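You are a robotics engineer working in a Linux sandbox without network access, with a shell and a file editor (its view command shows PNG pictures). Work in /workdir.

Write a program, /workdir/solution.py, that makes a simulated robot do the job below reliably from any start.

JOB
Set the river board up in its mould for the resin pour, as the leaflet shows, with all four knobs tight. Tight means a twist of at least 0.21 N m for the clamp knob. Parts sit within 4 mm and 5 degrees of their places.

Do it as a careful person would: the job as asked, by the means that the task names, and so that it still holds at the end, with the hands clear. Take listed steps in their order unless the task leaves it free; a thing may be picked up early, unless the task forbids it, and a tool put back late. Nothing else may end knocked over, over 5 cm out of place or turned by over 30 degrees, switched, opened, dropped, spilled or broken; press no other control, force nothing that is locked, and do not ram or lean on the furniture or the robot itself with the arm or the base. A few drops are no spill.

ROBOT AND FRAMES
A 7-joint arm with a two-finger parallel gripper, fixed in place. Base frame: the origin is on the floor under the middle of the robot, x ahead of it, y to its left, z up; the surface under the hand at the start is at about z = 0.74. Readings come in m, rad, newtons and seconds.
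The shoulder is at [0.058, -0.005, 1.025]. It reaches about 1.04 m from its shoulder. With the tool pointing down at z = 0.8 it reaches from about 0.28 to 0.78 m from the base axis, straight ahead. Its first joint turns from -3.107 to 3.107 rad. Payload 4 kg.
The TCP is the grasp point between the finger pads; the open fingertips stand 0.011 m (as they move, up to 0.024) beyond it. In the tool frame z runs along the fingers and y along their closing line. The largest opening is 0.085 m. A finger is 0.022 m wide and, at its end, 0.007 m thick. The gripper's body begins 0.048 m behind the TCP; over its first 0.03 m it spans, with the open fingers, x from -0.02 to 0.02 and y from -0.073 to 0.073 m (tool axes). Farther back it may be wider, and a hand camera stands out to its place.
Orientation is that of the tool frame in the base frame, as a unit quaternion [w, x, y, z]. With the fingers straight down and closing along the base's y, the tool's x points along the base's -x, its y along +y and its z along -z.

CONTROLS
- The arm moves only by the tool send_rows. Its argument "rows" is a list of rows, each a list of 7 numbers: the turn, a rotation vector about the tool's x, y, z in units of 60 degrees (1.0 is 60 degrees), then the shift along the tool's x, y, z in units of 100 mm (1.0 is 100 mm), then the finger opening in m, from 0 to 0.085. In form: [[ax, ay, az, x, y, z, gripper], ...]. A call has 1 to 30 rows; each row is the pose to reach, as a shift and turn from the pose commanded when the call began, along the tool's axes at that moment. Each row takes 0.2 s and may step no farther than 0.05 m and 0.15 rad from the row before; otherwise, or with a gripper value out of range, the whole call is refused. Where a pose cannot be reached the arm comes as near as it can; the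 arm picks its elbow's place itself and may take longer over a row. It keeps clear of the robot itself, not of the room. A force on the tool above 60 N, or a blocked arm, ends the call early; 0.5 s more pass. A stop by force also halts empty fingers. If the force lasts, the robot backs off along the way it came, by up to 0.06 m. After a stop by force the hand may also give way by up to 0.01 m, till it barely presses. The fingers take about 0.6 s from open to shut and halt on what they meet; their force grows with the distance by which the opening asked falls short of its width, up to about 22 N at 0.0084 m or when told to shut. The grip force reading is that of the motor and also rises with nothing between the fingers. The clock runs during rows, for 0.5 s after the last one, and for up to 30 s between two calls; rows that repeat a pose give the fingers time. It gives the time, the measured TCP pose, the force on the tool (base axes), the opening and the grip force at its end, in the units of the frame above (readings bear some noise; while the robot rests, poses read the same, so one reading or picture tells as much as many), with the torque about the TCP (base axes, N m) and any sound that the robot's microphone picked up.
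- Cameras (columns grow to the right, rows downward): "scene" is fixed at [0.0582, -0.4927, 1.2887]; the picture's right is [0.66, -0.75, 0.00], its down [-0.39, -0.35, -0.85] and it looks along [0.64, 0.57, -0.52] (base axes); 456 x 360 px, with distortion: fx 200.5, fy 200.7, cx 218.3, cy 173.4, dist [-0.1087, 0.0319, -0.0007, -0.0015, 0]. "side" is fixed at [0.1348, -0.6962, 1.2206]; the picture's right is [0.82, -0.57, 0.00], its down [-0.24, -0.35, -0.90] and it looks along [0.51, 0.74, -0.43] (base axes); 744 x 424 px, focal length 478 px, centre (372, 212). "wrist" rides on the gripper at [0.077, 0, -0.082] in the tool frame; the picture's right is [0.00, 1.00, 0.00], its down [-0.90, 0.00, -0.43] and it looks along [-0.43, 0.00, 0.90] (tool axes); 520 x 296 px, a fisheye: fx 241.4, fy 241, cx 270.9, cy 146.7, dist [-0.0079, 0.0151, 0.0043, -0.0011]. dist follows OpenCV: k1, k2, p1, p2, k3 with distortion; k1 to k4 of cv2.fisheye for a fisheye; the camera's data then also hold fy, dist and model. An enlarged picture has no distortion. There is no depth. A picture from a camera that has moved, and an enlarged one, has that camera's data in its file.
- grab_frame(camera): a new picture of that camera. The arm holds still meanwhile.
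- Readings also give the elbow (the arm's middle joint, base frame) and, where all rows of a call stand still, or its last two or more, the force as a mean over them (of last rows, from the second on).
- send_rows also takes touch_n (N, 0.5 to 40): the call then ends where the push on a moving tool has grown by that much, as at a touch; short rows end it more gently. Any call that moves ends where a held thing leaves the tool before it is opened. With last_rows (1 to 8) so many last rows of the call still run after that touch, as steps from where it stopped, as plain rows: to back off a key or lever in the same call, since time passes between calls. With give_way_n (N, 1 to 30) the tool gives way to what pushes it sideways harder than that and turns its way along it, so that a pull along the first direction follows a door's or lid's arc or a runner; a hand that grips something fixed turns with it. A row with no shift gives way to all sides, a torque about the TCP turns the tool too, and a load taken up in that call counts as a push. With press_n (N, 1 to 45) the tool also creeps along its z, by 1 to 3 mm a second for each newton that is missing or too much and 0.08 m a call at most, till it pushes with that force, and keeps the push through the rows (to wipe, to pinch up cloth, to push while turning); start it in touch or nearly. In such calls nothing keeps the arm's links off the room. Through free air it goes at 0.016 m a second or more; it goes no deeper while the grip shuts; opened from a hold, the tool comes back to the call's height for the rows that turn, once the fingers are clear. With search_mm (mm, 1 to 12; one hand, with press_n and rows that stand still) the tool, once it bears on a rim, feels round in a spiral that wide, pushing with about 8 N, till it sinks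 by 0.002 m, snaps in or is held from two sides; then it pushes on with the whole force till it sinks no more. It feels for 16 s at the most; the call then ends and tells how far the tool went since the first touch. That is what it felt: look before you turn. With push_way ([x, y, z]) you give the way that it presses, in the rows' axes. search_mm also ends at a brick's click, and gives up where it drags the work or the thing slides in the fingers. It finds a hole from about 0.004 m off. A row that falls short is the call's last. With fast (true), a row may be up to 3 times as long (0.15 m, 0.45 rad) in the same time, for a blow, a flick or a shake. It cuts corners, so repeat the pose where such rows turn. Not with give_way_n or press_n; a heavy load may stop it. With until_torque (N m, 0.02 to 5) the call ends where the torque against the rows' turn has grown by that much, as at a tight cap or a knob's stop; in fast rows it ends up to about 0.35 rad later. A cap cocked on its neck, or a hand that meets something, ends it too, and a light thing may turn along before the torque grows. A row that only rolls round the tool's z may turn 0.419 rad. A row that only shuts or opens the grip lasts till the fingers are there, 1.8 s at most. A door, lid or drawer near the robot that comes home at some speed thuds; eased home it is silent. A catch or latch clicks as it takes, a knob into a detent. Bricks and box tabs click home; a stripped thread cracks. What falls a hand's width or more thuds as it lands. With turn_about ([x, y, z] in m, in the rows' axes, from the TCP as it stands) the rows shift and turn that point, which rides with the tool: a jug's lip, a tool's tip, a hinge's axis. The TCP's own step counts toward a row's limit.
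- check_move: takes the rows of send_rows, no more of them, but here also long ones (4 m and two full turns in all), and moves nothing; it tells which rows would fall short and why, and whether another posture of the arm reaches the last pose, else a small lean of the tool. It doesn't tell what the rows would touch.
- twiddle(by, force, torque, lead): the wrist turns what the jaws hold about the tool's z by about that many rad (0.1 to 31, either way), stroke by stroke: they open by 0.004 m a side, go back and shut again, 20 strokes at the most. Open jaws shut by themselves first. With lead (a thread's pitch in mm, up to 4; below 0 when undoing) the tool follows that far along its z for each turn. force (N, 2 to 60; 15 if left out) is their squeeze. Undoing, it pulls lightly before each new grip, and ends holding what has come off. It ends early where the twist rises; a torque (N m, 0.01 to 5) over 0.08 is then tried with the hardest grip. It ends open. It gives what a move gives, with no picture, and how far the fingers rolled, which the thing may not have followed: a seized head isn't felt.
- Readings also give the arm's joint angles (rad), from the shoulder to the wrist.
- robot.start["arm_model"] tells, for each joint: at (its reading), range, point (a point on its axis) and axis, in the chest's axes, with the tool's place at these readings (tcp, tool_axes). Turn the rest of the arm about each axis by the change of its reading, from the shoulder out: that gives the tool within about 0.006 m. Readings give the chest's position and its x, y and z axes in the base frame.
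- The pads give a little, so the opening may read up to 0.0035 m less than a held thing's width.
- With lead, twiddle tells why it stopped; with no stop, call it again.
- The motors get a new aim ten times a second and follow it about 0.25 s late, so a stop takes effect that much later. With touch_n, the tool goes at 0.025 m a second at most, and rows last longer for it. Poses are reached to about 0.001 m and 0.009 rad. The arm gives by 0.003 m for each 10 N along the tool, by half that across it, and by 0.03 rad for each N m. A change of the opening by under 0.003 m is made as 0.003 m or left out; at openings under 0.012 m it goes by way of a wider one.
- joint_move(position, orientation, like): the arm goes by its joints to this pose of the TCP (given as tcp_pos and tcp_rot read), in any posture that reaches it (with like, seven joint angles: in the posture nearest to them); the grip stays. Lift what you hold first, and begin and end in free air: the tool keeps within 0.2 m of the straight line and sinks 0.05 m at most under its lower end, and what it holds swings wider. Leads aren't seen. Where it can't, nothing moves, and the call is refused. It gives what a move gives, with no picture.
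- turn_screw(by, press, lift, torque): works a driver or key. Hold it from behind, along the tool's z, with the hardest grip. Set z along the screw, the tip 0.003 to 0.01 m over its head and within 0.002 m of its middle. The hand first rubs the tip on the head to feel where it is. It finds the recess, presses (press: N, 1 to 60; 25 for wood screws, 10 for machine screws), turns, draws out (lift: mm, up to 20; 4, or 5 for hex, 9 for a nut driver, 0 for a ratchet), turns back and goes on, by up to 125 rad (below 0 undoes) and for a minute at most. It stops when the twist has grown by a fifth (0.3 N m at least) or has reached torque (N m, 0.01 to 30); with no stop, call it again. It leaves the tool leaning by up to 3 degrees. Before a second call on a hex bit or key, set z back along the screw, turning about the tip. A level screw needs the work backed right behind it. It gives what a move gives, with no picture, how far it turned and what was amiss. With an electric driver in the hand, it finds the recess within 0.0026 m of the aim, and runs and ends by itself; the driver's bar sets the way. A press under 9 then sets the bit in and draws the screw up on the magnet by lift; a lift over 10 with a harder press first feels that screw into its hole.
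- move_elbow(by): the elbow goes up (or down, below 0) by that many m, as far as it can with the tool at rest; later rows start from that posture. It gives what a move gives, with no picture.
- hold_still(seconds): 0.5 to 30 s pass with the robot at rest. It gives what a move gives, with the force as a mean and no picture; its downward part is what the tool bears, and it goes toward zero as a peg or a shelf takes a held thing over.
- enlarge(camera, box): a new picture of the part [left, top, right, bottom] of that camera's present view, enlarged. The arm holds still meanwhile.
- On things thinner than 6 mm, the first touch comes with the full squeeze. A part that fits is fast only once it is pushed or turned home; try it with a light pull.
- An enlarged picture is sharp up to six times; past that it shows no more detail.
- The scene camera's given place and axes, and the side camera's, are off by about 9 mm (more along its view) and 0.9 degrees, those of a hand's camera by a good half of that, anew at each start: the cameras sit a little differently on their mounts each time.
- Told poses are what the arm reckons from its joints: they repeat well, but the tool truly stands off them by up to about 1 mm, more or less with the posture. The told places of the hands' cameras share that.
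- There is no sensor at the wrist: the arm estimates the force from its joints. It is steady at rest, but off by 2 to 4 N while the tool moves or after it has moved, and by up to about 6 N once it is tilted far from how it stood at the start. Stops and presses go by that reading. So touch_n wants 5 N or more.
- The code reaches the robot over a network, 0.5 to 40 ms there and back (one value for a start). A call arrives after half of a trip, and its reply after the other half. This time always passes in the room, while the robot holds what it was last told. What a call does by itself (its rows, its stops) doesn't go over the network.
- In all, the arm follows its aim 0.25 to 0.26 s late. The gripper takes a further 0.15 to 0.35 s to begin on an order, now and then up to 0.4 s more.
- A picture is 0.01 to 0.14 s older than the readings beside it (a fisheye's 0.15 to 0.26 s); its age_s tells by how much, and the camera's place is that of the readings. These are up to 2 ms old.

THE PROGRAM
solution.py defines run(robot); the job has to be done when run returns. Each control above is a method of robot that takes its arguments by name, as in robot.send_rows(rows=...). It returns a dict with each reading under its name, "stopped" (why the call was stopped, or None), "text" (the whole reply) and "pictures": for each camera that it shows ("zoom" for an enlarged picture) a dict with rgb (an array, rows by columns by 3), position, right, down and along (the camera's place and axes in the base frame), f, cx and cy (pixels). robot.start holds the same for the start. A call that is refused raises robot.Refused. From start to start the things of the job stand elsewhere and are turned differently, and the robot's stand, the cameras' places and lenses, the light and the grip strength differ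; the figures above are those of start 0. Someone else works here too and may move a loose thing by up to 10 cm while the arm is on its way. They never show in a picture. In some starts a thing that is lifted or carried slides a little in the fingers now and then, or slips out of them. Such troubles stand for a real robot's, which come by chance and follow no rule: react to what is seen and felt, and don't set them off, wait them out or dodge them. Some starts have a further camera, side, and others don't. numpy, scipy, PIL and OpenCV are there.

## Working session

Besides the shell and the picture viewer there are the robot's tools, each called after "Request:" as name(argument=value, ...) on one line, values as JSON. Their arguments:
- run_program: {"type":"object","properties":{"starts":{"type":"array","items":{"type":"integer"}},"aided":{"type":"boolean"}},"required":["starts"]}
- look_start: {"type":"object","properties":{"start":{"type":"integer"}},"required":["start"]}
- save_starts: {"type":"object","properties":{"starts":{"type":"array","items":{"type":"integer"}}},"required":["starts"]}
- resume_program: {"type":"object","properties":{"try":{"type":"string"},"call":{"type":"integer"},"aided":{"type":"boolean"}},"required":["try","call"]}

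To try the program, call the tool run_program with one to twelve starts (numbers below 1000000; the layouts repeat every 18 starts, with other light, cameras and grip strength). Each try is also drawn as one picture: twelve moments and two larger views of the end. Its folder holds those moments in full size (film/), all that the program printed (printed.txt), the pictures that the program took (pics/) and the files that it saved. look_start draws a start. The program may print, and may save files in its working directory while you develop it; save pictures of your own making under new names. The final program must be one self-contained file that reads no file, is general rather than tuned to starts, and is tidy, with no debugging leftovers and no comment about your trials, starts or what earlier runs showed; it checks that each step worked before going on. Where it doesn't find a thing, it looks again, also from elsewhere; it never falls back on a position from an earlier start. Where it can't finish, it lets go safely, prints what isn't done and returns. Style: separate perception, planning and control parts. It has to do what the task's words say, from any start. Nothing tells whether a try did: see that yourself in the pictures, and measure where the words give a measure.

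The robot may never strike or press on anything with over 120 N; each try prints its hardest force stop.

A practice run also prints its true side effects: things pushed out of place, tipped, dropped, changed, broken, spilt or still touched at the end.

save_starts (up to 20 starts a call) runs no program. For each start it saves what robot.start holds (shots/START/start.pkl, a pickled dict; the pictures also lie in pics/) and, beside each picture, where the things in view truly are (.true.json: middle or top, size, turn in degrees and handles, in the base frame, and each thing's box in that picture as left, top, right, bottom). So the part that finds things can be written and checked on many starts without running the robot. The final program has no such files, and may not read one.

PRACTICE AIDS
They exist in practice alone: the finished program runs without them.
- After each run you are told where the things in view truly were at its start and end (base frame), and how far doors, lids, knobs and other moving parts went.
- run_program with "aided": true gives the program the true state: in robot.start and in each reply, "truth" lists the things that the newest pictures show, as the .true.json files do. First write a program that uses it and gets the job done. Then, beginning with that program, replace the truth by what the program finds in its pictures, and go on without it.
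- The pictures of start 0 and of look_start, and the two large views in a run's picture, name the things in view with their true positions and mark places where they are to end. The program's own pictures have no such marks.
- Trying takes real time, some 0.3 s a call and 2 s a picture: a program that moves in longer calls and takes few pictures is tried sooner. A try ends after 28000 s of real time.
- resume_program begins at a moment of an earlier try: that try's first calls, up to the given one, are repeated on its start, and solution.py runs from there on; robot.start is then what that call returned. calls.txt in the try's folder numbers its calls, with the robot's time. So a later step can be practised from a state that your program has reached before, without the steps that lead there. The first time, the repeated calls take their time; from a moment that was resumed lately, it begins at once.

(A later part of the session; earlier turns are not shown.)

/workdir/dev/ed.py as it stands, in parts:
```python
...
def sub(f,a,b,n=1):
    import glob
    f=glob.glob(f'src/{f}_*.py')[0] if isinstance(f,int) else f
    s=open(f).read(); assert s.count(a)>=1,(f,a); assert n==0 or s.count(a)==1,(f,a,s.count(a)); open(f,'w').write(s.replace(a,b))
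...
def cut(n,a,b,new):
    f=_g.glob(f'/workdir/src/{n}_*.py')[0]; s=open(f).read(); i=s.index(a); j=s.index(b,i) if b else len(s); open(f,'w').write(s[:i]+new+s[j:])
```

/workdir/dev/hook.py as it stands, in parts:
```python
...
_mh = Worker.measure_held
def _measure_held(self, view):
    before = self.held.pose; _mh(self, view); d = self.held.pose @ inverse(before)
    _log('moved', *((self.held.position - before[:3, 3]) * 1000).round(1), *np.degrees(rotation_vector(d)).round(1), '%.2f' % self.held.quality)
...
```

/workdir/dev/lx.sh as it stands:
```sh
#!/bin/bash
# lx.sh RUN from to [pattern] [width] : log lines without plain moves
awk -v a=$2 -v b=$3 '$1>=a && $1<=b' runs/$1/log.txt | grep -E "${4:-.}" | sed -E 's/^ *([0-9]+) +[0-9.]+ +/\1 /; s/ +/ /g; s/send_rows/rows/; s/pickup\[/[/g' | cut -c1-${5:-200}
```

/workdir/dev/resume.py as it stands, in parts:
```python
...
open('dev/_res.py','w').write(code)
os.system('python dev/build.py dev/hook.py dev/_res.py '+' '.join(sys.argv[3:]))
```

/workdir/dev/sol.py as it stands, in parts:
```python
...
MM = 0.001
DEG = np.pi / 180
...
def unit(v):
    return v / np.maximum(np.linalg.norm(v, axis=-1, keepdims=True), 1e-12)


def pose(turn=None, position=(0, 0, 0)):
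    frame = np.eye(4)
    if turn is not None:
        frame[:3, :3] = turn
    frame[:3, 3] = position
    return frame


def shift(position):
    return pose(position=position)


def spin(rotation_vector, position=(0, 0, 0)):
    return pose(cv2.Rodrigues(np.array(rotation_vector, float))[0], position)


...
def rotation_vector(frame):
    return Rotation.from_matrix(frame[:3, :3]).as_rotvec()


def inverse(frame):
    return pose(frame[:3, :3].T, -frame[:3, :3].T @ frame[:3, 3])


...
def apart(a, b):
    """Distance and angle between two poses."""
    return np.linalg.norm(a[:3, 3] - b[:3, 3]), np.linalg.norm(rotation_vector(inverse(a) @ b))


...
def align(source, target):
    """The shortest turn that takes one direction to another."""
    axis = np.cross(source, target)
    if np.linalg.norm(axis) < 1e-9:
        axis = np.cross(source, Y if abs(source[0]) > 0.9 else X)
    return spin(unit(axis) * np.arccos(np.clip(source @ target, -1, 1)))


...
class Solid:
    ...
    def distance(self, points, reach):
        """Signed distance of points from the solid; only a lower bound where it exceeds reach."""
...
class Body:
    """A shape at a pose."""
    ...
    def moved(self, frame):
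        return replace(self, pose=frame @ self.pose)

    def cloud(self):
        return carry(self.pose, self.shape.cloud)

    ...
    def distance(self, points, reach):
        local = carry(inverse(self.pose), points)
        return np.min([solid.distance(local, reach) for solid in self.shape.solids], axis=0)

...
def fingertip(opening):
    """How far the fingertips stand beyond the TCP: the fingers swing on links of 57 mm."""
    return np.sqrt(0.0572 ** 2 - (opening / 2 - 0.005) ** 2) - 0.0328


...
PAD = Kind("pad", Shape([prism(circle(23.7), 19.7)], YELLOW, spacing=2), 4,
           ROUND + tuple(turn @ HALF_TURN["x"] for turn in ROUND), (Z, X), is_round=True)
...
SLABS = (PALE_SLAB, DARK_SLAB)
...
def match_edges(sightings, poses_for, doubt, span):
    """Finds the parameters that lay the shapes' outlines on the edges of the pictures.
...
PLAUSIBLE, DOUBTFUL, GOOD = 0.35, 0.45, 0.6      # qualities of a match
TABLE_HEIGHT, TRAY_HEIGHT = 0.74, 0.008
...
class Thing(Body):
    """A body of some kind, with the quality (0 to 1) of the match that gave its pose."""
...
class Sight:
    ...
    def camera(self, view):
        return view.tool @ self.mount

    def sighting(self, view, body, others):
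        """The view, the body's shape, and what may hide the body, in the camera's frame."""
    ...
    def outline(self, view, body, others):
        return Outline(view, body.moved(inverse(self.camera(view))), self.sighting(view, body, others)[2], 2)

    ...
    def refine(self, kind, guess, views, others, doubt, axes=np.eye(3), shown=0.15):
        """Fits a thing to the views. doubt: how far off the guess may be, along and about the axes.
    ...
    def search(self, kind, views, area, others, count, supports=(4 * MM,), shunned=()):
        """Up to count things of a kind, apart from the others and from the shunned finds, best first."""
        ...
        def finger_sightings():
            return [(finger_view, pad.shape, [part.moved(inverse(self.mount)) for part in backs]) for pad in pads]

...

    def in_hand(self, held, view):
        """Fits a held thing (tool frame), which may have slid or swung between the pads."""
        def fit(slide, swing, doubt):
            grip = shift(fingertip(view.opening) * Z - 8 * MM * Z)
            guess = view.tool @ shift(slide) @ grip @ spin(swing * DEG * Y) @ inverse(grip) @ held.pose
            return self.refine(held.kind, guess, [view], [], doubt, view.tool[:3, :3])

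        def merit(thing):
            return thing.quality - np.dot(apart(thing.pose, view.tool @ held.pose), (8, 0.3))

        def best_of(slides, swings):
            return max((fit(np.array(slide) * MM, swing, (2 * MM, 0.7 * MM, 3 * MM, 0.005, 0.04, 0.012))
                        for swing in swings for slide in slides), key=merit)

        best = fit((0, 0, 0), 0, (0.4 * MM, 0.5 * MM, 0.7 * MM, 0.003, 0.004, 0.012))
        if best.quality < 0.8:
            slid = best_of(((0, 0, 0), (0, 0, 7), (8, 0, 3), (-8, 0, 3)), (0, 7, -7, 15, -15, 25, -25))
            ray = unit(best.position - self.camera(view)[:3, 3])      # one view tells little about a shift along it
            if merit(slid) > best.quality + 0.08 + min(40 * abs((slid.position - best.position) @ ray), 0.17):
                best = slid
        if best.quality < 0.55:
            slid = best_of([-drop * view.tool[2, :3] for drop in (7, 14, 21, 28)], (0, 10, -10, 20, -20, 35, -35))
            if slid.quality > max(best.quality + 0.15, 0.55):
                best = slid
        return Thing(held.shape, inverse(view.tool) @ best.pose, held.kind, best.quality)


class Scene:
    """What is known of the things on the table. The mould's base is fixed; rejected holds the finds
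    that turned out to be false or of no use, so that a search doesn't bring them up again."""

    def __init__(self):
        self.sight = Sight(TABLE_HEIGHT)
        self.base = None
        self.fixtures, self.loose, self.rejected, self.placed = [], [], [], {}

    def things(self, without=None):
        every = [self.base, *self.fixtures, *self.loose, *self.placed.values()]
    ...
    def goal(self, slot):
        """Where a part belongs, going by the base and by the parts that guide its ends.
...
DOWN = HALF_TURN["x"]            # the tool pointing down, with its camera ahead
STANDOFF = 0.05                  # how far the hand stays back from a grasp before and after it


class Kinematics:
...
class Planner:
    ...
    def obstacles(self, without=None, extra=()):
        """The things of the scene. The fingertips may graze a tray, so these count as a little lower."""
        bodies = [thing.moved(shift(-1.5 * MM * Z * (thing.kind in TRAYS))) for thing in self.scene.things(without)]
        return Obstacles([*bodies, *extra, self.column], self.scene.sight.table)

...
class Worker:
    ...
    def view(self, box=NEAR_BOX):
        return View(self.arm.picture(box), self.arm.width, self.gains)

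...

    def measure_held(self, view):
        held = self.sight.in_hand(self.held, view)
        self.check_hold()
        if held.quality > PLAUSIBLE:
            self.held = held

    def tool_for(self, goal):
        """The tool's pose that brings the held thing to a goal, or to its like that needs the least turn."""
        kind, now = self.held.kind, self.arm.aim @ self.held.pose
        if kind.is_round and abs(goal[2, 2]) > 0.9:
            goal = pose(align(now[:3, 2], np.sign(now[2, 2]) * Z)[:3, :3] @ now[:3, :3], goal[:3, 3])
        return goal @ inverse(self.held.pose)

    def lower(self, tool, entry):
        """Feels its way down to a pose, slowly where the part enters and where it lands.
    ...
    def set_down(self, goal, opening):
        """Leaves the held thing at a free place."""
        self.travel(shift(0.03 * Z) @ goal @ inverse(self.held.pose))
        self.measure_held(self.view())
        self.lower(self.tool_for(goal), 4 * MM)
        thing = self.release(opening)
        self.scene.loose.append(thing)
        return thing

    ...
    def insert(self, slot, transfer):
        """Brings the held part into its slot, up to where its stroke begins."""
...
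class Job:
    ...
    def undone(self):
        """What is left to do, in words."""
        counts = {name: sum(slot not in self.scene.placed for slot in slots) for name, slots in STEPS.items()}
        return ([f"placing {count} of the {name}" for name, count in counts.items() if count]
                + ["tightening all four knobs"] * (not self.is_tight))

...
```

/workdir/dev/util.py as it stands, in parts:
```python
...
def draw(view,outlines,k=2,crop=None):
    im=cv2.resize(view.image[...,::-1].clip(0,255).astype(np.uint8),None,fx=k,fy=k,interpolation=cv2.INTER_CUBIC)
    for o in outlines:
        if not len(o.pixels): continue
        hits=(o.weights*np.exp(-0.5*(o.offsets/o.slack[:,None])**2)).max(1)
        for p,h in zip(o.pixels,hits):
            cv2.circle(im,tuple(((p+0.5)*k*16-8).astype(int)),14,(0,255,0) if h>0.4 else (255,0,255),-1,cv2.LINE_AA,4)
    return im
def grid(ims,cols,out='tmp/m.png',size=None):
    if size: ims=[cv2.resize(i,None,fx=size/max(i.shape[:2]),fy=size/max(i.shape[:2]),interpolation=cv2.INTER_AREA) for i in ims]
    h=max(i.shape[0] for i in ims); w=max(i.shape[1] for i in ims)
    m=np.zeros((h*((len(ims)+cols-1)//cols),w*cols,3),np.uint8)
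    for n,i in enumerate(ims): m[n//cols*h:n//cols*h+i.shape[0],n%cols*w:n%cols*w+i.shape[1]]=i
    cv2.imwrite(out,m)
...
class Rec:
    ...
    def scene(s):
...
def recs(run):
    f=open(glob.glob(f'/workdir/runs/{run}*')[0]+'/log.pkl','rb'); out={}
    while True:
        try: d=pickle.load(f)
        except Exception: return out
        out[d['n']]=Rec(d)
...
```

```bash
cd /workdir && bash dev/lx.sh 028_start1003 189 300 '' 250 | grep -v " rows " | head -50; for r in runs/02[5-8]_*; do grep -H "< staging" $r/log.txt | grep "w40.0" | sed -E 's/ +/ /g; s/runs\///; s/log.txt//; s/pickup//' | cut -c1-210; done
```

```text
189 review [v186 v189] long wall(433.2 712.4 749.6 | 179.1 -0.0 -90.0)q0.80 gone [] 0.4s
189 < staging long wall(433.2 712.4 749.6 | 179.1 -0.0 -90.0)q0.80 -> transfer[[(1.1 -21.1 1.0 | -135.0 0.0 93.0) w40.0 b8 o54.0 c7.96] goal(480.0 -320.0 890.0 | -150.0 -90.0 0.0) o50.0 c12.25] 4.6s
189 > pick [long wall(433.2 712.4 749.6 | 179.1 -0.0 -90.0)q0.80 [(1.1 -21.1 1.0 | -135.0 0.0 93.0) w40.0 b8 o54.0 c7.96] [v186 v189]] 
193 ! pick the long wall isn't where it was
193 ! fill the long wall isn't where it was
193 > recover [] 
193 > fill [slot long wall[ 0. -79.]] 
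193 > inspect [long wall(433.2 712.4 749.6 | 179.1 -0.0 -90.0)q0.80 60] 
200 < search long wall -> [long wall(505.8 773.5 750.1 | 178.9 0.1 90.0)q0.65] 1.9s
200 review [v197 v200] long wall(433.5 708.1 749.1 | 179.4 0.0 -90.1)q0.04 gone [long wall(433.5 708.1 749.1 | 179.4 0.0 -90.1)q0.04] 3.1s
200 > inspect [long wall(505.8 773.5 750.1 | 178.9 0.1 90.0)q0.65 0] 
206 review [v203 v206] long wall(504.7 773.0 749.6 | 179.0 0.0 89.9)q0.72 gone [] 0.6s
206 < staging long wall(504.7 773.0 749.6 | 179.0 0.0 89.9)q0.72 -> transfer[[(20.7 20.7 -4.8 | 135.0 0.0 -75.0) w40.0 b7 o54.0 c8.43] goal(480.0 -320.0 890.0 | 0.0 -90.0 0.0) o50.0 c12.60] 4.6s
206 > pick [long wall(504.7 773.0 749.6 | 179.0 0.0 89.9)q0.72 [(20.7 20.7 -4.8 | 135.0 0.0 -75.0) w40.0 b7 o54.0 c8.43] [v203 v206]] 
213 ! pick the fingers didn't close on the long wall
213 ! fill the fingers didn't close on the long wall
213 > recover [] 
215 > fill [slot long wall[ 0. -79.]] 
215 > inspect [long wall(504.9 773.3 749.5 | 179.0 -0.3 89.6)q0.72 60] 
221 review [v218 v221] long wall(505.2 772.8 750.0 | 179.1 0.1 90.0)q0.64 gone [] 0.7s
221 < staging long wall(505.2 772.8 750.0 | 179.1 0.1 90.0)q0.64 -> transfer[[(20.7 20.7 -4.8 | 135.0 0.0 -75.0) w40.0 b7 o54.0 c8.26] goal(480.0 -320.0 890.0 | 0.0 -90.0 0.0) o50.0 c12.43] 4.3s
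221 > pick [long wall(505.2 772.8 750.0 | 179.1 0.1 90.0)q0.64 [(20.7 20.7 -4.8 | 135.0 0.0 -75.0) w40.0 b7 o54.0 c8.26] [v218 v221]] 
229 > set_down [(480.0 -320.0 890.0 | 0.0 -90.0 0.0) 0.0500] 
233 < in_hand -> long wall(-0.2 -0.3 30.2 | 179.8 45.0 -90.0)q0.05 1.8s
233 moved 0.0 0.0 0.0 0.0 0.0 0.0 0.00
233 > lower [(480.0 -298.3 911.3 | 90.0 45.0 -180.0) 0.0040] 
236 < lower -> -0.0002 
236 > release [0.0500] 
238 > inspect [long wall(480.9 -321.3 889.8 | -169.9 -89.6 170.0)q0.00] 
245 < search long wall -> [long wall(409.3 -340.0 760.0 | 11.4 0.0 -0.0)q0.84] 
245 review [v242 v245] long wall(481.5 -323.9 889.9 | -78.2 -90.0 78.6)q0.02 gone [long wall(481.5 -323.9 889.9 | -78.2 -90.0 78.6)q0.02] 2.0s
245 > inspect [long wall(409.3 -340.0 760.0 | 11.4 0.0 -0.0)q0.84 0] 
246 . move_elbow 0 {'by': 0.2} (344.1 -266.9 1065.5 | -37.4 -35.9 180.0) w50.3 F [-0.2 -2.8 -1.1] q [ 0.6 2.2 0.6 -0.1] 
250 . move_elbow 0 {'by': 0.2} (396.1 -270.8 978.2 | -44.6 -12.0 180.0) w50.3 F [ 0. -1.4 0.3] q [ 0.3 1.9 0.9 -0. ] 
253 review [v249 v253] long wall(410.3 -340.0 761.2 | 11.5 0.0 0.1)q0.75 gone [] 1.1s
253 < transfer long wall(410.3 -340.0 761.2 | 11.5 0.0 0.1)q0.75 -> transfer[[(-0.0 0.0 24.3 | 180.0 0.0 180.0) w18.0 b20 o40.0 c0.25] goal(359.0 230.1 780.1 | -89.3 0.0 -0.0) o28.0 c0.33] 
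253 > pick [long wall(410.3 -340.0 761.2 | 11.5 0.0 0.1)q0.75 [(-0.0 0.0 24.3 | 180.0 0.0 180.0) w18.0 b20 o40.0 c0.25] [v249 v253]] 
262 > insert [slot long wall[ 0. -79.] transfer[[(-0.0 0.0 24.3 | 180.0 0.0 180.0) w18.0 b20 o40.0 c0.25] goal(359.0 230.1 780.1 | -89.3 0.0 -0.0) o28.0 c0.33]] 
267 < in_hand -> long wall(-0.4 0.1 25.1 | 179.9 0.2 180.0)q0.85 
267 moved -0.8 0.1 0.5 0.0 0.0 -0.1 0.85
268 > lower [(360.1 230.5 805.2 | 90.6 -0.2 180.0) 0.0710] 
271 < lower -> 0.0017 
271 > release [0.0280] 
273 > look_at_mould [0] 
279 < find_at slot long wall[ 0. -79.] -> long wall(359.7 230.7 780.9 | -89.4 -0.0 0.0)q0.80 
279 > fill [slot short wall[131. 0.]] 
279 > inspect [short wall(479.8 -87.0 768.8 | 0.1 -0.0 -0.1)q0.76 0] 
285 review [v282 v285] short wall(479.5 -86.7 767.9 | 0.2 0.0 -0.1)q0.71 gone [] 1.3s
285 < transfer short wall(479.5 -86.7 767.9 | 0.2 0.0 -0.1)q0.71 -> transfer[[(0.0 0.0 19.4 | 0.0 0.0 180.0) w12.0 b25 o34.0 c0.02] goal(440.2 100.2 780.1 | 0.4 0.0 0.0) o22.0 c0.07] 
285 > pick [short wall(479.5 -86.7 767.9 | 0.2 0.0 -0.1)q0.71 [(0.0 0.0 19.4 | 0.0 0.0 180.0) w12.0 b25 o34.0 c0.02] [v282 v285]] 
027_start31/: 69 155.4 < staging long wall(432.9 712.1 749.2 | 179.1 0.0 89.9)q0.67 -> transfer[[(21.1 21.1 -1.0 | 135.0 0.0 -87.0) w40.0 b7 o45.0 c6.98] goal(440.0 -360.0 890.0 | 0.0 -90.0 0.0) o50.0 c11.12] 6
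027_start48/: 144 294.4 < staging long wall(460.0 429.7 767.4 | -177.6 0.1 -55.8)q0.72 -> transfer[[(13.7 -23.7 0.0 | -150.0 0.0 90.0) w40.0 b7 o49.0 c5.79] goal(360.0 580.0 890.0 | 30.0 -90.0 0.0) o50.0 c10.02
027_start48/: 220 427.2 < staging long wall(400.6 677.8 749.6 | -177.8 -0.0 -90.0)q0.79 -> transfer[[(15.8 -15.8 -0.0 | -135.0 0.0 90.0) w40.0 b14 o62.0 c4.51] goal(360.0 500.0 898.0 | 0.0 -90.0 0.0) o50.0 c8.6
027_start49/: 67 174.4 < staging long wall(496.5 590.3 767.9 | 172.4 -0.1 -53.6)q0.88 -> transfer[[(63.6 -13.6 2.1 | -120.0 0.0 99.0) w40.0 b18 o49.0 c8.14] goal(480.0 -320.0 890.0 | -90.0 -90.0 0.0) o50.0 c12.
027_start49/: 145 317.0 < staging long wall(433.5 712.0 749.7 | -1.1 -0.0 -90.0)q0.89 -> transfer[[(-1.1 -21.1 -1.0 | -45.0 0.0 -87.0) w40.0 b8 o54.0 c7.77] goal(480.0 -320.0 890.0 | 120.0 90.0 0.0) o50.0 c12.0
027_start67/: 67 143.7 < staging long wall(433.0 712.1 749.4 | -0.9 -0.0 -90.0)q0.86 -> transfer[[(-1.1 -21.1 -1.0 | -45.0 0.0 -87.0) w40.0 b8 o54.0 c7.81] goal(480.0 -320.0 890.0 | 120.0 90.0 0.0) o50.0 c12.09
027_start67/: 121 249.0 < staging long wall(574.1 -398.8 750.2 | -47.7 -0.0 90.0)q0.75 -> transfer[[(0.0 17.4 0.0 | -0.0 0.0 90.0) w40.0 b14 o62.0 c0.40] goal(740.0 -180.0 749.0 | 30.0 0.0 90.0) o50.0 c5.04] 7.
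027_start67/: 142 285.8 < staging long wall(739.7 -180.5 749.8 | -150.1 -0.0 -90.0)q0.91 -> transfer[[(15.8 -15.8 -0.0 | -135.0 0.0 90.0) w40.0 b14 o62.0 c4.59] goal(480.0 -320.0 890.0 | -90.0 -90.0 0.0) o50.0 
028_start1003/: 97 220.9 < staging long wall(466.0 604.7 757.9 | -5.7 -0.0 -90.0)q0.80 -> transfer[[(-79.4 -19.4 0.0 | 135.0 0.0 90.0) w40.0 b10 o45.0 c9.74] goal(480.0 -320.0 890.0 | 180.0 90.0 0.0) o50.0 c14.
028_start1003/: 189 388.8 < staging long wall(433.2 712.4 749.6 | 179.1 -0.0 -90.0)q0.80 -> transfer[[(1.1 -21.1 1.0 | -135.0 0.0 93.0) w40.0 b8 o54.0 c7.96] goal(480.0 -320.0 890.0 | -150.0 -90.0 0.0) o50.0 c1
028_start1003/: 206 417.3 < staging long wall(504.7 773.0 749.6 | 179.0 0.0 89.9)q0.72 -> transfer[[(20.7 20.7 -4.8 | 135.0 0.0 -75.0) w40.0 b7 o54.0 c8.43] goal(480.0 -320.0 890.0 | 0.0 -90.0 0.0) o50.0 c12.60
028_start1003/: 221 441.5 < staging long wall(505.2 772.8 750.0 | 179.1 0.1 90.0)q0.64 -> transfer[[(20.7 20.7 -4.8 | 135.0 0.0 -75.0) w40.0 b7 o54.0 c8.26] goal(480.0 -320.0 890.0 | 0.0 -90.0 0.0) o50.0 c12.43
028_start1010/: 200 317.1 < staging short wall(738.7 -176.0 747.1 | 78.3 0.0 90.0)q0.74 -> transfer[[(-11.2 19.4 -1.0 | 30.0 -0.0 87.0) w40.0 b7 o49.0 c6.58] goal(420.0 -420.0 814.4 | 90.0 90.0 0.0) o50.0 c10.8
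028_start1010/: 228 361.4 < staging short wall(748.8 -189.7 747.1 | 66.6 0.0 90.0)q0.79 -> transfer[[(-28.9 19.3 -1.9 | 150.0 0.0 -84.0) w40.0 b8 o49.0 c10.57] goal(520.0 -240.0 822.4 | 120.0 -90.0 0.0) o46.0 cgrep: runs/025_start12/log.txt: No such file or directory
```

```bash
cd /workdir && rm -rf tmp/src_028 && cp -r src tmp/src_028 && awk 'length > 120 {print FILENAME":"FNR": "length": "$0}' src/*.py; cat dev/ed.py; cat dev/build.py
```

```text
src/4_sight.py:158: 121:         return height < TRAY_HEIGHT + play or any(other.distance(cloud[::3] - play * Z, 0).min() < 0 for other in others)
src/4_sight.py:308: 123:             step, outlines = match_edges(finger_sightings() + [self.sighting(base_view, base, [])], all_poses, doubt, span)
src/4_sight.py:434: 121:         guided = pose(align(goal[:3, 0], unit(last - first))[:3, :3] @ goal[:3, :3], (first + last) / 2 + goal[2, 3] * Z)
src/4_sight.py:467: 121:         return ahead if thing.quality > PLAUSIBLE and max(np.hypot(x, y), abs(z)) < 3 * MM and turned < 4 * DEG else None
src/4_sight.py:473: 125:             if part.kind not in (*SLABS, PAD) or any(other.distance(part.cloud(), 0.01).min() < 3 * MM for other in holders):
src/5_planning.py:368: 122:             pickups = [pickup for pickup, _ in itertools.islice(self.pickups(thing, [up], 61 * DEG, self.obstacles()), 8)]
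src/5_planning.py:389: 123:         for along, aside, yaw in itertools.product(sorted({0, *thing.kind.holds}, key=abs), (0, 4, -4), (0, 90, 180, 270)):
src/6_control.py:349: 123:             if self.held.moved(self.arm.tool).top - Body(slot.kind.shape, goal).top < max(seat, min(slot.entry / 3, 0.01)):
src/7_job.py:196: 123:         print("Not done: " + "; ".join(self.undone()) if self.undone() else "The board is set up and its knobs are tight.")
import os; os.chdir('/workdir')
def sub(f,a,b,n=1):
    import glob
    f=glob.glob(f'src/{f}_*.py')[0] if isinstance(f,int) else f
    s=open(f).read(); assert s.count(a)>=1,(f,a); assert n==0 or s.count(a)==1,(f,a,s.count(a)); open(f,'w').write(s.replace(a,b))
import glob as _g
def cut(n,a,b,new):
    f=_g.glob(f'/workdir/src/{n}_*.py')[0]; s=open(f).read(); i=s.index(a); j=s.index(b,i) if b else len(s); open(f,'w').write(s[:i]+new+s[j:])
import glob,sys
src=''.join(open(f).read() for f in sorted(glob.glob('/workdir/src/[0-9]_*.py')))
open('/workdir/dev/sol.py','w').write(src)
extra=''.join('\n\n'+open(f).read() for f in sys.argv[1:] if f!='final')
if len(sys.argv)>1: open('/workdir/solution.py','w').write(src+extra)
```

```bash
cd /workdir && cat dev/show.py | head -40; python dev/show.py 028_start1003 2 600 138 138- 233 233-
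```

```text
# show.py run cols size n1 n2 ... (n+ : draw the scene as known at the next picture; n- : no overlay)
from util import *
R=recs(sys.argv[1]); ns=sorted(R); ims=[]
for a in sys.argv[4:]:
    n=int(a.strip('+-')); n=min(ns,key=lambda x:abs(x-n)); v=R[n].view()
    sc=R[ns[min(ns.index(n)+1,len(ns)-1)] if a.endswith('+') else n].scene()
    ims.append(show(sc,v,[] if a.endswith('-') else None))
grid(ims,int(sys.argv[2]),size=int(sys.argv[3]))
```

View /workdir/tmp/m.png

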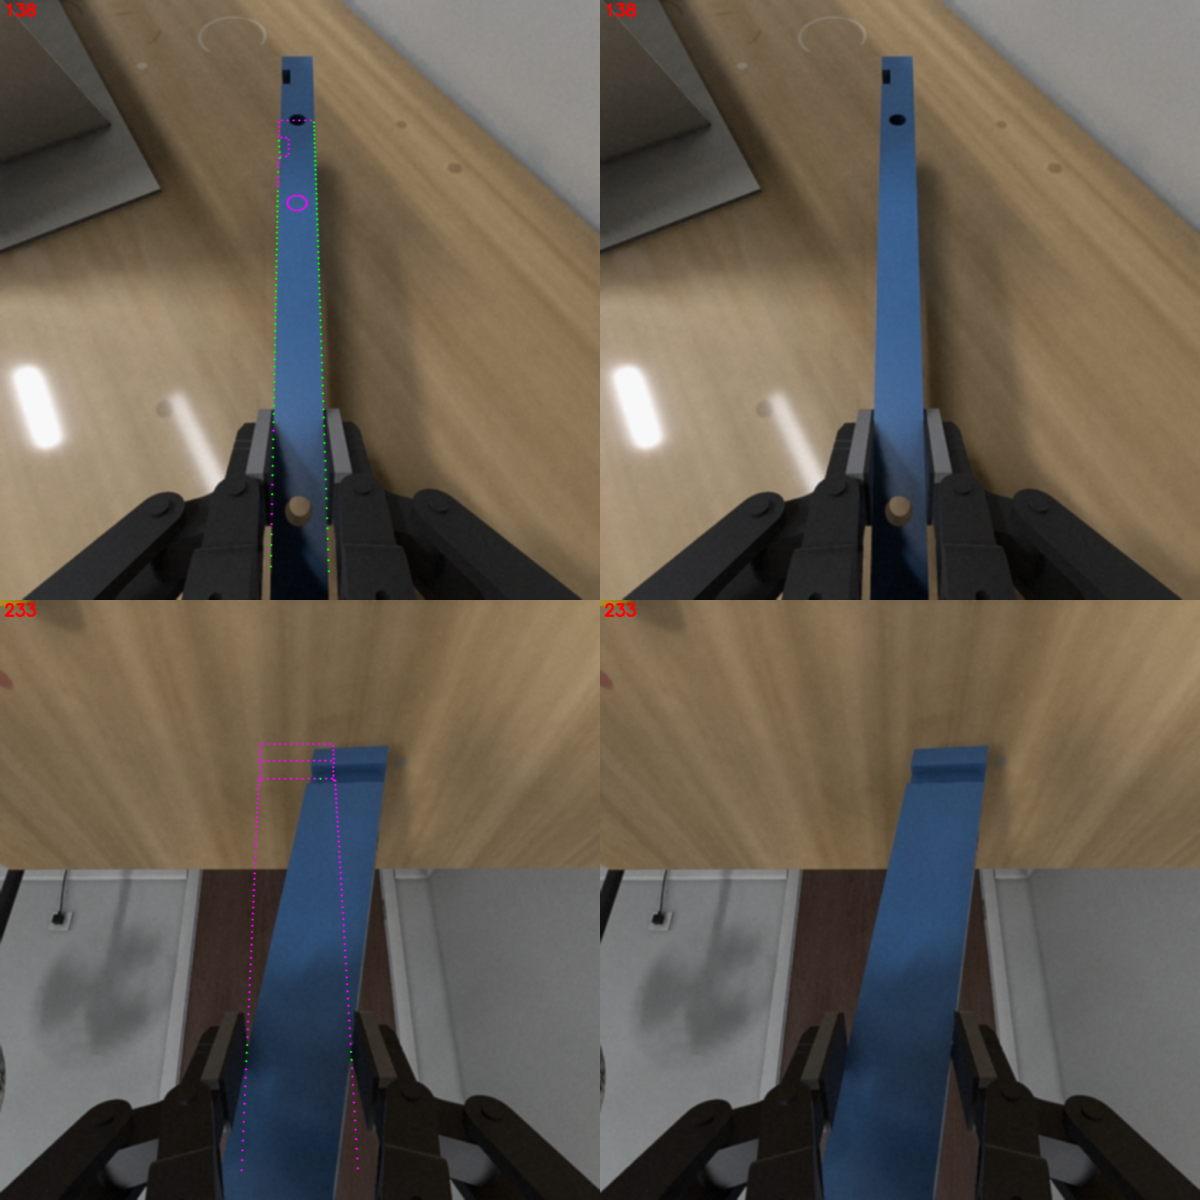

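```bash
cd /workdir && cat tmp/ihall.py; cat > tmp/e1.py <<'EOF'
import sys; sys.path.insert(0,'dev')
from ed import *
cut(4,'    def in_hand(self, held, view):','\n\nclass Scene:','''    def in_hand(self, held, view):
        """Fits a held thing (tool frame), which may have slid or swung between the pads, or sit cocked in them."""
        grip = shift((fingertip(view.opening) - 8 * MM) * Z)

        def fit(slide, turn, doubt):
            guess = view.tool @ grip @ spin(turn * DEG, np.multiply(slide, MM)) @ inverse(grip) @ held.pose
            return self.refine(held.kind, guess, [view], [], doubt, view.tool[:3, :3])

        def fits(slides, angles, axis=Y):
            doubt = (2 * MM, 0.7 * MM, 3 * MM, 0.005, 0.04, 0.012) if axis is Y else [2 * MM] * 3 + [0.04] * 3
            return [fit(slide, angle * axis, doubt) for angle in angles for slide in slides]

        def merit(thing, caution=1):
            return thing.quality - caution * np.dot(apart(thing.pose, view.tool @ held.pose), (8, 0.3))

        best = fit((0, 0, 0), 0 * Y, (0.4 * MM, 0.5 * MM, 0.7 * MM, 0.003, 0.004, 0.012))
        if best.quality < 0.8:
            slid = max(fits(((0, 0, 0), (0, 0, 7), (8, 0, 3), (-8, 0, 3)), (0, 7, -7, 15, -15, 25, -25)), key=merit)
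            ray = unit(best.position - self.camera(view)[:3, 3])      # one view tells little about a shift along it
            if merit(slid) > best.quality + 0.08 + min(40 * abs((slid.position - best.position) @ ray), 0.17):
                best = slid
        if best.quality < 0.55:
            others = fits(np.outer((7, 14, 21, 28), -view.tool[2, :3]), (0, 10, -10, 20, -20, 35, -35))
            if not held.kind.is_round:
                others += fits(np.outer(np.linspace(-0.5, 0.5, 12) * held.shape.radius / MM, held.pose[:3, 0]), (0,))
                others += fits(((0, 0, 0), (0, 0, 4)), (7, -7, 14, -14), X)
            best = max((thing for thing in others if thing.quality > max(best.quality + 0.15, 0.55)),
                       key=lambda thing: merit(thing, 0.5), default=best)
        return Thing(held.shape, inverse(view.tool) @ best.pose, held.kind, best.quality)
''')
sub(4,'''        return height < TRAY_HEIGHT + play or any(other.distance(cloud[::3] - play * Z, 0).min() < 0 for other in others)
''','''        below = cloud[::3] - play * Z
        return height < TRAY_HEIGHT + play or any(other.distance(below, 0).min() < 0 for other in others)
''')
sub(4,'''            step, outlines = match_edges(finger_sightings() + [self.sighting(base_view, base, [])], all_poses, doubt, span)
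''','''            sightings = finger_sightings() + [self.sighting(base_view, base, [])]
            step, outlines = match_edges(sightings, all_poses, doubt, span)
''')
sub(4,'''        guided = pose(align(goal[:3, 0], unit(last - first))[:3, :3] @ goal[:3, :3], (first + last) / 2 + goal[2, 3] * Z)
''','''        turn = align(goal[:3, 0], unit(last - first))[:3, :3]
        guided = pose(turn @ goal[:3, :3], (first + last) / 2 + goal[2, 3] * Z)
''')
sub(4,'''        return ahead if thing.quality > PLAUSIBLE and max(np.hypot(x, y), abs(z)) < 3 * MM and turned < 4 * DEG else None
''','''        is_in_line = max(np.hypot(x, y), abs(z)) < 3 * MM and turned < 4 * DEG
        return ahead if is_in_line and thing.quality > PLAUSIBLE else None
''')
sub(4,'''            if part.kind not in (*SLABS, PAD) or any(other.distance(part.cloud(), 0.01).min() < 3 * MM for other in holders):
                continue
''','''            is_held = any(holder.distance(part.cloud(), 0.01).min() < 3 * MM for holder in holders)
            if is_held or part.kind not in (*SLABS, PAD):
                continue
''')
sub(5,'''            pickups = [pickup for pickup, _ in itertools.islice(self.pickups(thing, [up], 61 * DEG, self.obstacles()), 8)]
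''','''            ways = self.pickups(thing, [up], MOST_LEAN, self.obstacles())
            pickups = [pickup for pickup, _ in itertools.islice(ways, 8)]
''')
sub(5,'61 * DEG','MOST_LEAN',0)
sub(5,'''STANDOFF = 0.05                  # how far the hand stays back from a grasp before and after it
''','''STANDOFF = 0.05                  # how far the hand stays back from a grasp before and after it
MOST_LEAN = 61 * DEG             # how far the tool may lean where it sets a thing down on the table
''')
sub(5,'''        for along, aside, yaw in itertools.product(sorted({0, *thing.kind.holds}, key=abs), (0, 4, -4), (0, 90, 180, 270)):
''','''        holds = sorted({0, *thing.kind.holds}, key=abs)
        for along, aside, yaw in itertools.product(holds, (0, 4, -4), (0, 90, 180, 270)):
''')
sub(6,'''            if self.held.moved(self.arm.tool).top - Body(slot.kind.shape, goal).top < max(seat, min(slot.entry / 3, 0.01)):
                return
''','''            proud = self.held.moved(self.arm.tool).top - Body(slot.kind.shape, goal).top
            if proud < max(seat, min(slot.entry / 3, 0.01)):
                return
''')
sub(7,'''        print("Not done: " + "; ".join(self.undone()) if self.undone() else "The board is set up and its knobs are tight.")
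''','''        undone = "; ".join(self.undone())
        print(f"Not done: {undone}." if undone else "The board is set up and its knobs are tight.")
''')
EOF
cp dev/sol.py tmp/sol_old.py; python tmp/e1.py && python dev/build.py && awk 'length > 120 {print FILENAME":"FNR": "length": "$0}' src/*.py
```

```text
# all in-hand pictures whose logged quality was poor: what does the present in_hand make of them
import sys,re; sys.path.insert(0,'dev')
from util import *
ims=[]
for run in sorted(glob.glob('runs/021_*')+glob.glob('runs/018_*')):
    L=[(int(l.split()[0]),float(re.search(r'q([\d.]+)',l.split(')')[1]).group(1))) for l in open(run+'/log.txt') if '< in_hand' in l]
    L=[(n,q) for n,q in L if q<0.56]
    if not L: continue
    R=recs(run[5:]); out=[]
    for n,q in L[:8]:
        v=R[n].view(); sc=R[n].scene(); h=sc.sight.in_hand(sc.held,v)
        d=(h.position-sc.held.position)*1000; a=rotation_vector(h.pose@inverse(sc.held.pose))[1]/DEG
        big=np.linalg.norm(d)>5 or abs(a)>6
        out.append(f'{n}:{h.kind.name[:5]} {q:.2f}'+(f'>{h.quality:.2f}({d[0]:.0f},{d[2]:.0f},{a:.0f})' if big else ''))
        if big and h.quality>q+0.1: sc.held=h; t=Thing(h.shape,v.tool@h.pose,h.kind); im=draw(v,[sc.sight.outline(v,t,[t])],1.5)[200:,150:600].copy(); cv2.putText(im,f'{run[5:]} {n}',(5,20),0,0.7,(0,0,255),2); ims.append(im)
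    print(run[5:],*out,flush=True)
grid(ims,5,size=400)
```

```bash
cd /workdir && cat > tmp/e2.py <<'EOF'
import sys; sys.path.insert(0,'dev')
from ed import *
cut(4,'        def fit(slide, turn, doubt):','        def merit(thing, caution=1):','''        def fit(slide, turn, doubt):
            guess = view.tool @ grip @ spin(turn * DEG, np.multiply(slide, MM)) @ inverse(grip) @ held.pose
            return self.refine(held.kind, guess, [view], [], doubt, view.tool[:3, :3])

        def fits(slides, swings):
            doubt = (2 * MM, 0.7 * MM, 3 * MM, 0.005, 0.04, 0.012)
            return [fit(slide, swing * Y, doubt) for swing in swings for slide in slides]

''')
sub(4,'''                others += fits(((0, 0, 0), (0, 0, 4)), (7, -7, 14, -14), X)
''','''                others += [fit((0, 0, 2), cock * X, [2 * MM] * 3 + [0.04] * 3) for cock in (5, -5, 10, -10, 15, -15)]
''')
EOF
python tmp/e2.py && python dev/build.py && cat > tmp/ihall2.py <<'EOF'
# all in-hand pictures whose logged quality was poor: what does the present in_hand make of them
import sys,re; sys.path.insert(0,'dev')
from util import *
ims=[]
for run in sorted(glob.glob('runs/027_*')+glob.glob('runs/028_*')):
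    L=[(int(l.split()[0]),float(re.search(r'q([\d.]+)',l.split(')')[1]).group(1))) for l in open(run+'/log.txt') if '< in_hand' in l]
    N=len(L); L=[(n,q) for n,q in L if q<0.56]
    if not L: continue
    R=recs(run[5:]); out=[]
    for n,q in L[:8]:
        v=R[n].view(); sc=R[n].scene(); h=sc.sight.in_hand(sc.held,v)
        d=(h.position-sc.held.position)*1000; a=rotation_vector(h.pose@inverse(sc.held.pose))/DEG
        big=np.linalg.norm(d)>5 or np.linalg.norm(a)>6
        out.append(f'{n}:{h.kind.name[:5]} {q:.2f}'+(f'>{h.quality:.2f}({d.round()},{a.round()})' if abs(h.quality-q)>0.03 else ''))
        if big and h.quality>q+0.1 or q<0.36: sc.held=h; t=Thing(h.shape,v.tool@h.pose,h.kind); im=draw(v,[sc.sight.outline(v,t,[t])],1.5).copy(); cv2.putText(im,f'{run[5:]} {n}',(5,30),0,1.2,(0,0,255),2); ims.append(im)
    print(run[5:],N,*out,flush=True)
grid(ims,4,size=400)
EOF
python tmp/ihall2.py
```

```text
027_start25 23 281:key 0.24>0.57([-13.  -1.   5.],[-0.  1.  0.])
027_start30 24 338:pad 0.49 367:pad 0.48 451:pad 0.51
027_start31 21 301:key 0.49 412:pad 0.53
027_start37 28 348:key 0.55 401:pad 0.53
027_start43 20 429:pad 0.51
027_start49 26 371:key 0.44
027_start54 23 352:pad 0.52 380:pad 0.51
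027_start70 24 258:key 0.41
028_start1001 35 135:short 0.31>0.70([12. -0. -2.],[-0.  5. -0.]) 145:short 0.47 367:pad 0.55
028_start1002 27 253:key 0.53
028_start1003 30 138:long  0.31>0.89([41.  0. 43.],[-0. -1.  0.]) 233:long  0.05>0.72([-2.  4. -0.],[-15.  -0.   0.])
028_start1004 22 55:long  0.51
028_start1009 28 85:long  0.53>0.82([21. -0. -0.],[-0.  1.  0.]) 379:pad 0.47 407:pad 0.51 435:pad 0.44 510:pad 0.47
028_start1010 31 515:pad 0.54
028_start1016 25 426:pad 0.55 578:bar 0.15
028_start48 26 155:short 0.55 347:pad 0.54 377:pad 0.47 460:pad 0.50
028_start63 23 55:long  0.52
```

View /workdir/tmp/m.png

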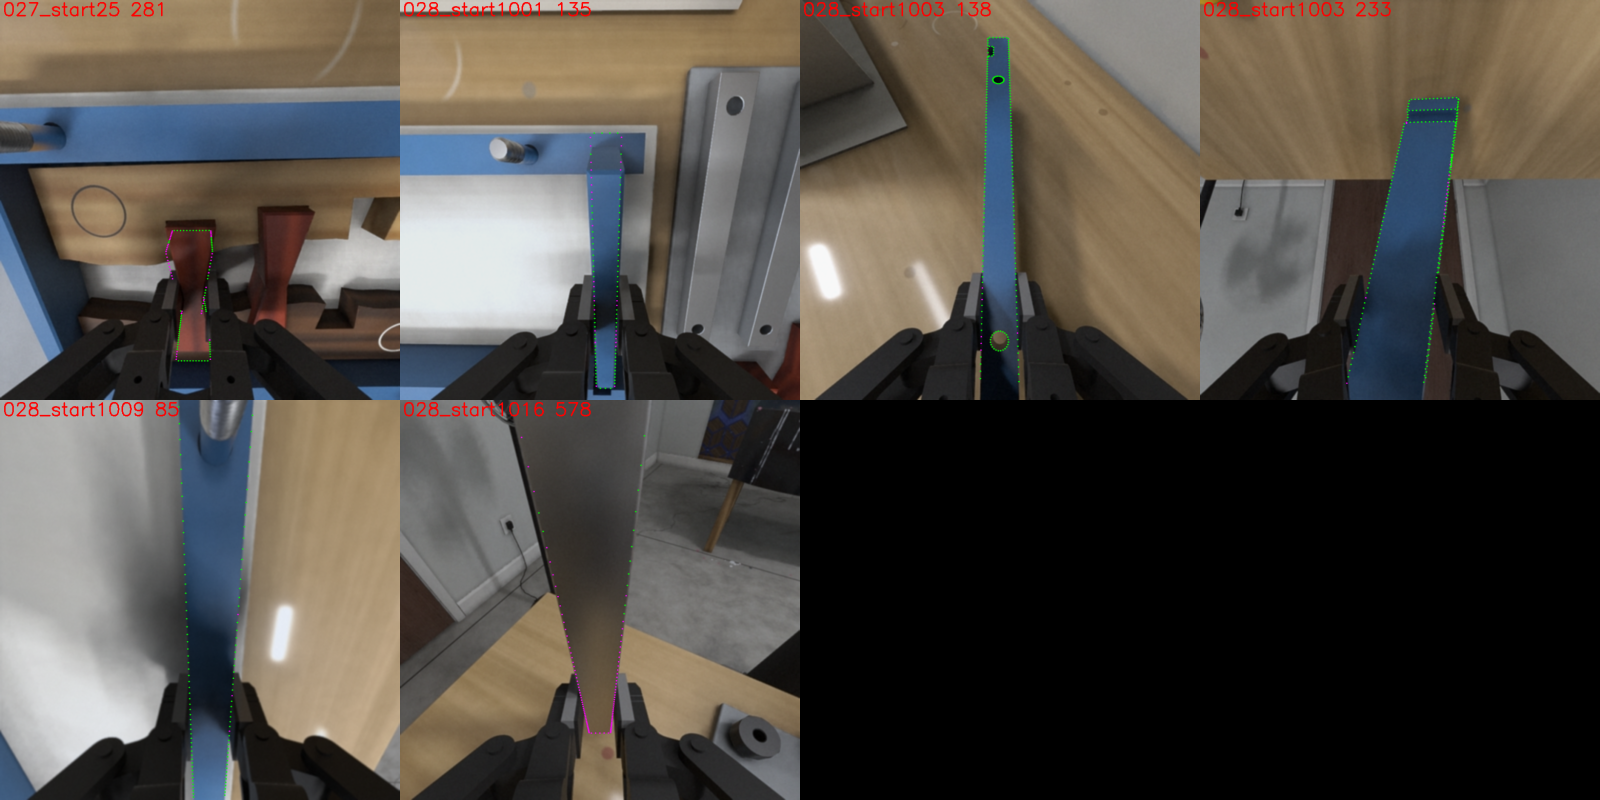

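```bash
cd /workdir && cat > tmp/e3.py <<'EOF'
import sys; sys.path.insert(0,'dev')
from ed import *
sub(4,'''    def in_hand(self, held, view):
        """Fits a held thing (tool frame), which may have slid or swung between the pads, or sit cocked in them."""
''','''    def in_hand(self, held, view, is_clear):
        """Fits a held thing (tool frame), which may have slid or swung between the pads. If it is clear of
        other parts, whose edges would mislead, it is also tried far along its length and cocked."""
''')
sub(4,'''            if not held.kind.is_round:
                others += fits(''','''            if is_clear and not held.kind.is_round:
                others += fits(''')
sub(6,'''    def measure_held(self, view):
        held = self.sight.in_hand(self.held, view)
''','''    def measure_held(self, view, is_clear=False):
        held = self.sight.in_hand(self.held, view, is_clear)
''')
sub(6,'''        self.measure_held(self.view())
        self.lower(self.tool_for(goal), 4 * MM)
''','''        self.measure_held(self.view(), is_clear=True)
        self.lower(self.tool_for(goal), 4 * MM)
''')
sub('dev/hook.py','''def _measure_held(self, view):
    before = self.held.pose; _mh(self, view);''','''def _measure_held(self, view, **k):
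    before = self.held.pose; _mh(self, view, **k);''')
EOF
python tmp/e3.py && python dev/build.py && bash dev/lx.sh 028_start1001 120 175 '' 200 | grep -E "moved|lower|press|insert|release|!|find_at"; bash dev/lx.sh 028_start1016 560 600 '' 230 | grep -v " rows "
```

```text
121 < lower -> 0.0268 
122 . rows 2 {'press_n': 10, 'search_mm': 3} (485.7 -1.3 828.3 | 0.3 -5.0 180.0) w12.0 F [-0.8 1.2 5.6] q [0.2 2. 0.6 0.2] clock: 247.7 | tcp_pos: [0.4857, -0.0013, 0.8283] | tcp_rot: [0.0, 0.999, 0.0
124 moved -3.2 0.2 4.8 0.0 -2.9 0.6 0.58
128 moved -0.1 0.1 -0.1 0.0 0.1 -0.1 0.64
129 > lower [(482.3 -1.2 809.6 | 0.2 -6.8 179.9) 0.0400] 
132 < lower -> 0.0150 
133 . rows 2 {'press_n': 10, 'search_mm': 3} (483.7 -1.8 820.5 | 0.4 -7.6 179.9) w12.0 F [-0.6 1.1 7. ] q [0.2 2. 0.5 0.2] clock: 277.3 | tcp_pos: [0.4837, -0.0018, 0.8205] | tcp_rot: [0.001, 0.998, 0
135 moved 0.0 0.0 0.0 0.0 0.0 0.0 0.64
139 moved 7.8 -0.1 0.5 -0.0 5.5 -0.2 0.64
140 > lower [(477.5 -1.0 809.6 | -0.4 -1.3 180.0) 0.0400] 
142 < lower -> 0.0100 
143 . rows 2 {'press_n': 10, 'search_mm': 3} (481.7 -0.9 800.2 | -0.5 7.6 179.4) w12.0 F [ 1.8 -0.3 1.1] q [0.2 1.8 0.8 0.1] stopped in row 2: it sank and bears again, or is held from two sides; the c
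145 moved -0.2 -0.0 -0.7 -0.0 -0.1 0.1 0.47
145 > release [0.0220] 
153 < find_at slot short wall[131. 0.] -> short wall(477.8 -1.8 781.5 | -0.4 0.0 -0.1)q0.87 
167 > insert [slot short wall[-131. 0.] transfer[[(0.0 0.0 19.4 | 0.0 0.0 180.0) w12.0 b25 o34.0 c0.00] goal(479.6 260.4 780.3 | -0.2 0.0 0.0) o22.0 c0.01]] 
170 moved -0.7 0.2 -0.3 0.0 -0.1 0.0 0.75
171 > lower [(480.2 260.8 799.3 | -0.0 -0.2 180.0) 0.0400] 
173 < lower -> 0.0380 
174 . rows 2 {'press_n': 10, 'search_mm': 3} (483.2 259.7 834.8 | 1.0 -1.5 -179.8) w12.0 F [ 0.9 -0.3 4.4] q [ 0.3 1.7 0.8 -0.4] clock: 357.5 | tcp_pos: [0.4832, 0.2597, 0.8348] | tcp_rot: [-0.002, 1.
565 review [v562 v565] bar(610.4 -60.5 761.0 | 0.7 -0.0 97.7)q0.61 gone [] 1.1s
565 < staging bar(610.4 -60.5 761.0 | 0.7 -0.0 97.7)q0.61 -> transfer[[(-30.3 16.7 -0.0 | -30.0 0.0 90.0) w15.6 b19 o29.6 c4.83] goal(460.0 -360.0 835.7 | -60.0 -90.0 0.0) o25.6 c9.64] 3.2s
565 > pick [bar(610.4 -60.5 761.0 | 0.7 -0.0 97.7)q0.61 [(-30.3 16.7 -0.0 | -30.0 0.0 90.0) w15.6 b19 o29.6 c4.83] [v562 v565]] 
573 > set_down [(460.0 -360.0 835.7 | -60.0 -90.0 0.0) 0.0256] 
578 < in_hand -> bar(36.0 -0.2 -0.4 | -0.2 29.8 -90.0)q0.15 
578 moved 0.0 0.0 0.0 0.0 0.0 0.0 0.00
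578 > lower [(475.1 -351.3 804.3 | -150.0 -60.0 -180.0) 0.0040] 
581 < lower -> 0.0002 
581 > release [0.0256] 
583 > inspect [bar(460.1 -359.6 835.9 | 126.9 -89.8 173.1)q0.00] 
584 . move_elbow 0 {'by': 0.2} (512.2 -329.4 829.8 | -150.6 -60.0 -179.3) w25.6 F [-1.3 -2.2 0.4] q [ 0.4 0.5 1.9 -2.2] 
591 review [v588 v591] bar(459.6 -360.1 836.4 | 176.7 -89.9 123.4)q0.43 gone [] 0.7s
591 < staging bar(459.6 -360.1 836.4 | 176.7 -89.9 123.4)q0.43 -> transfer[[(17.1 0.0 17.1 | 180.0 -45.0 180.0) w21.4 b13 o43.4 c4.88] goal(500.0 -380.0 747.8 | 60.0 0.0 0.0) o31.4 c7.36] 
591 > pick [bar(459.6 -360.1 836.4 | 176.7 -89.9 123.4)q0.43 [(17.1 0.0 17.1 | 180.0 -45.0 180.0) w21.4 b13 o43.4 c4.88] [v588 v591]] 
```

```bash
cd /workdir && python dev/build.py dev/hook.py && python -c "import solution"
```

```text
(no output)
```

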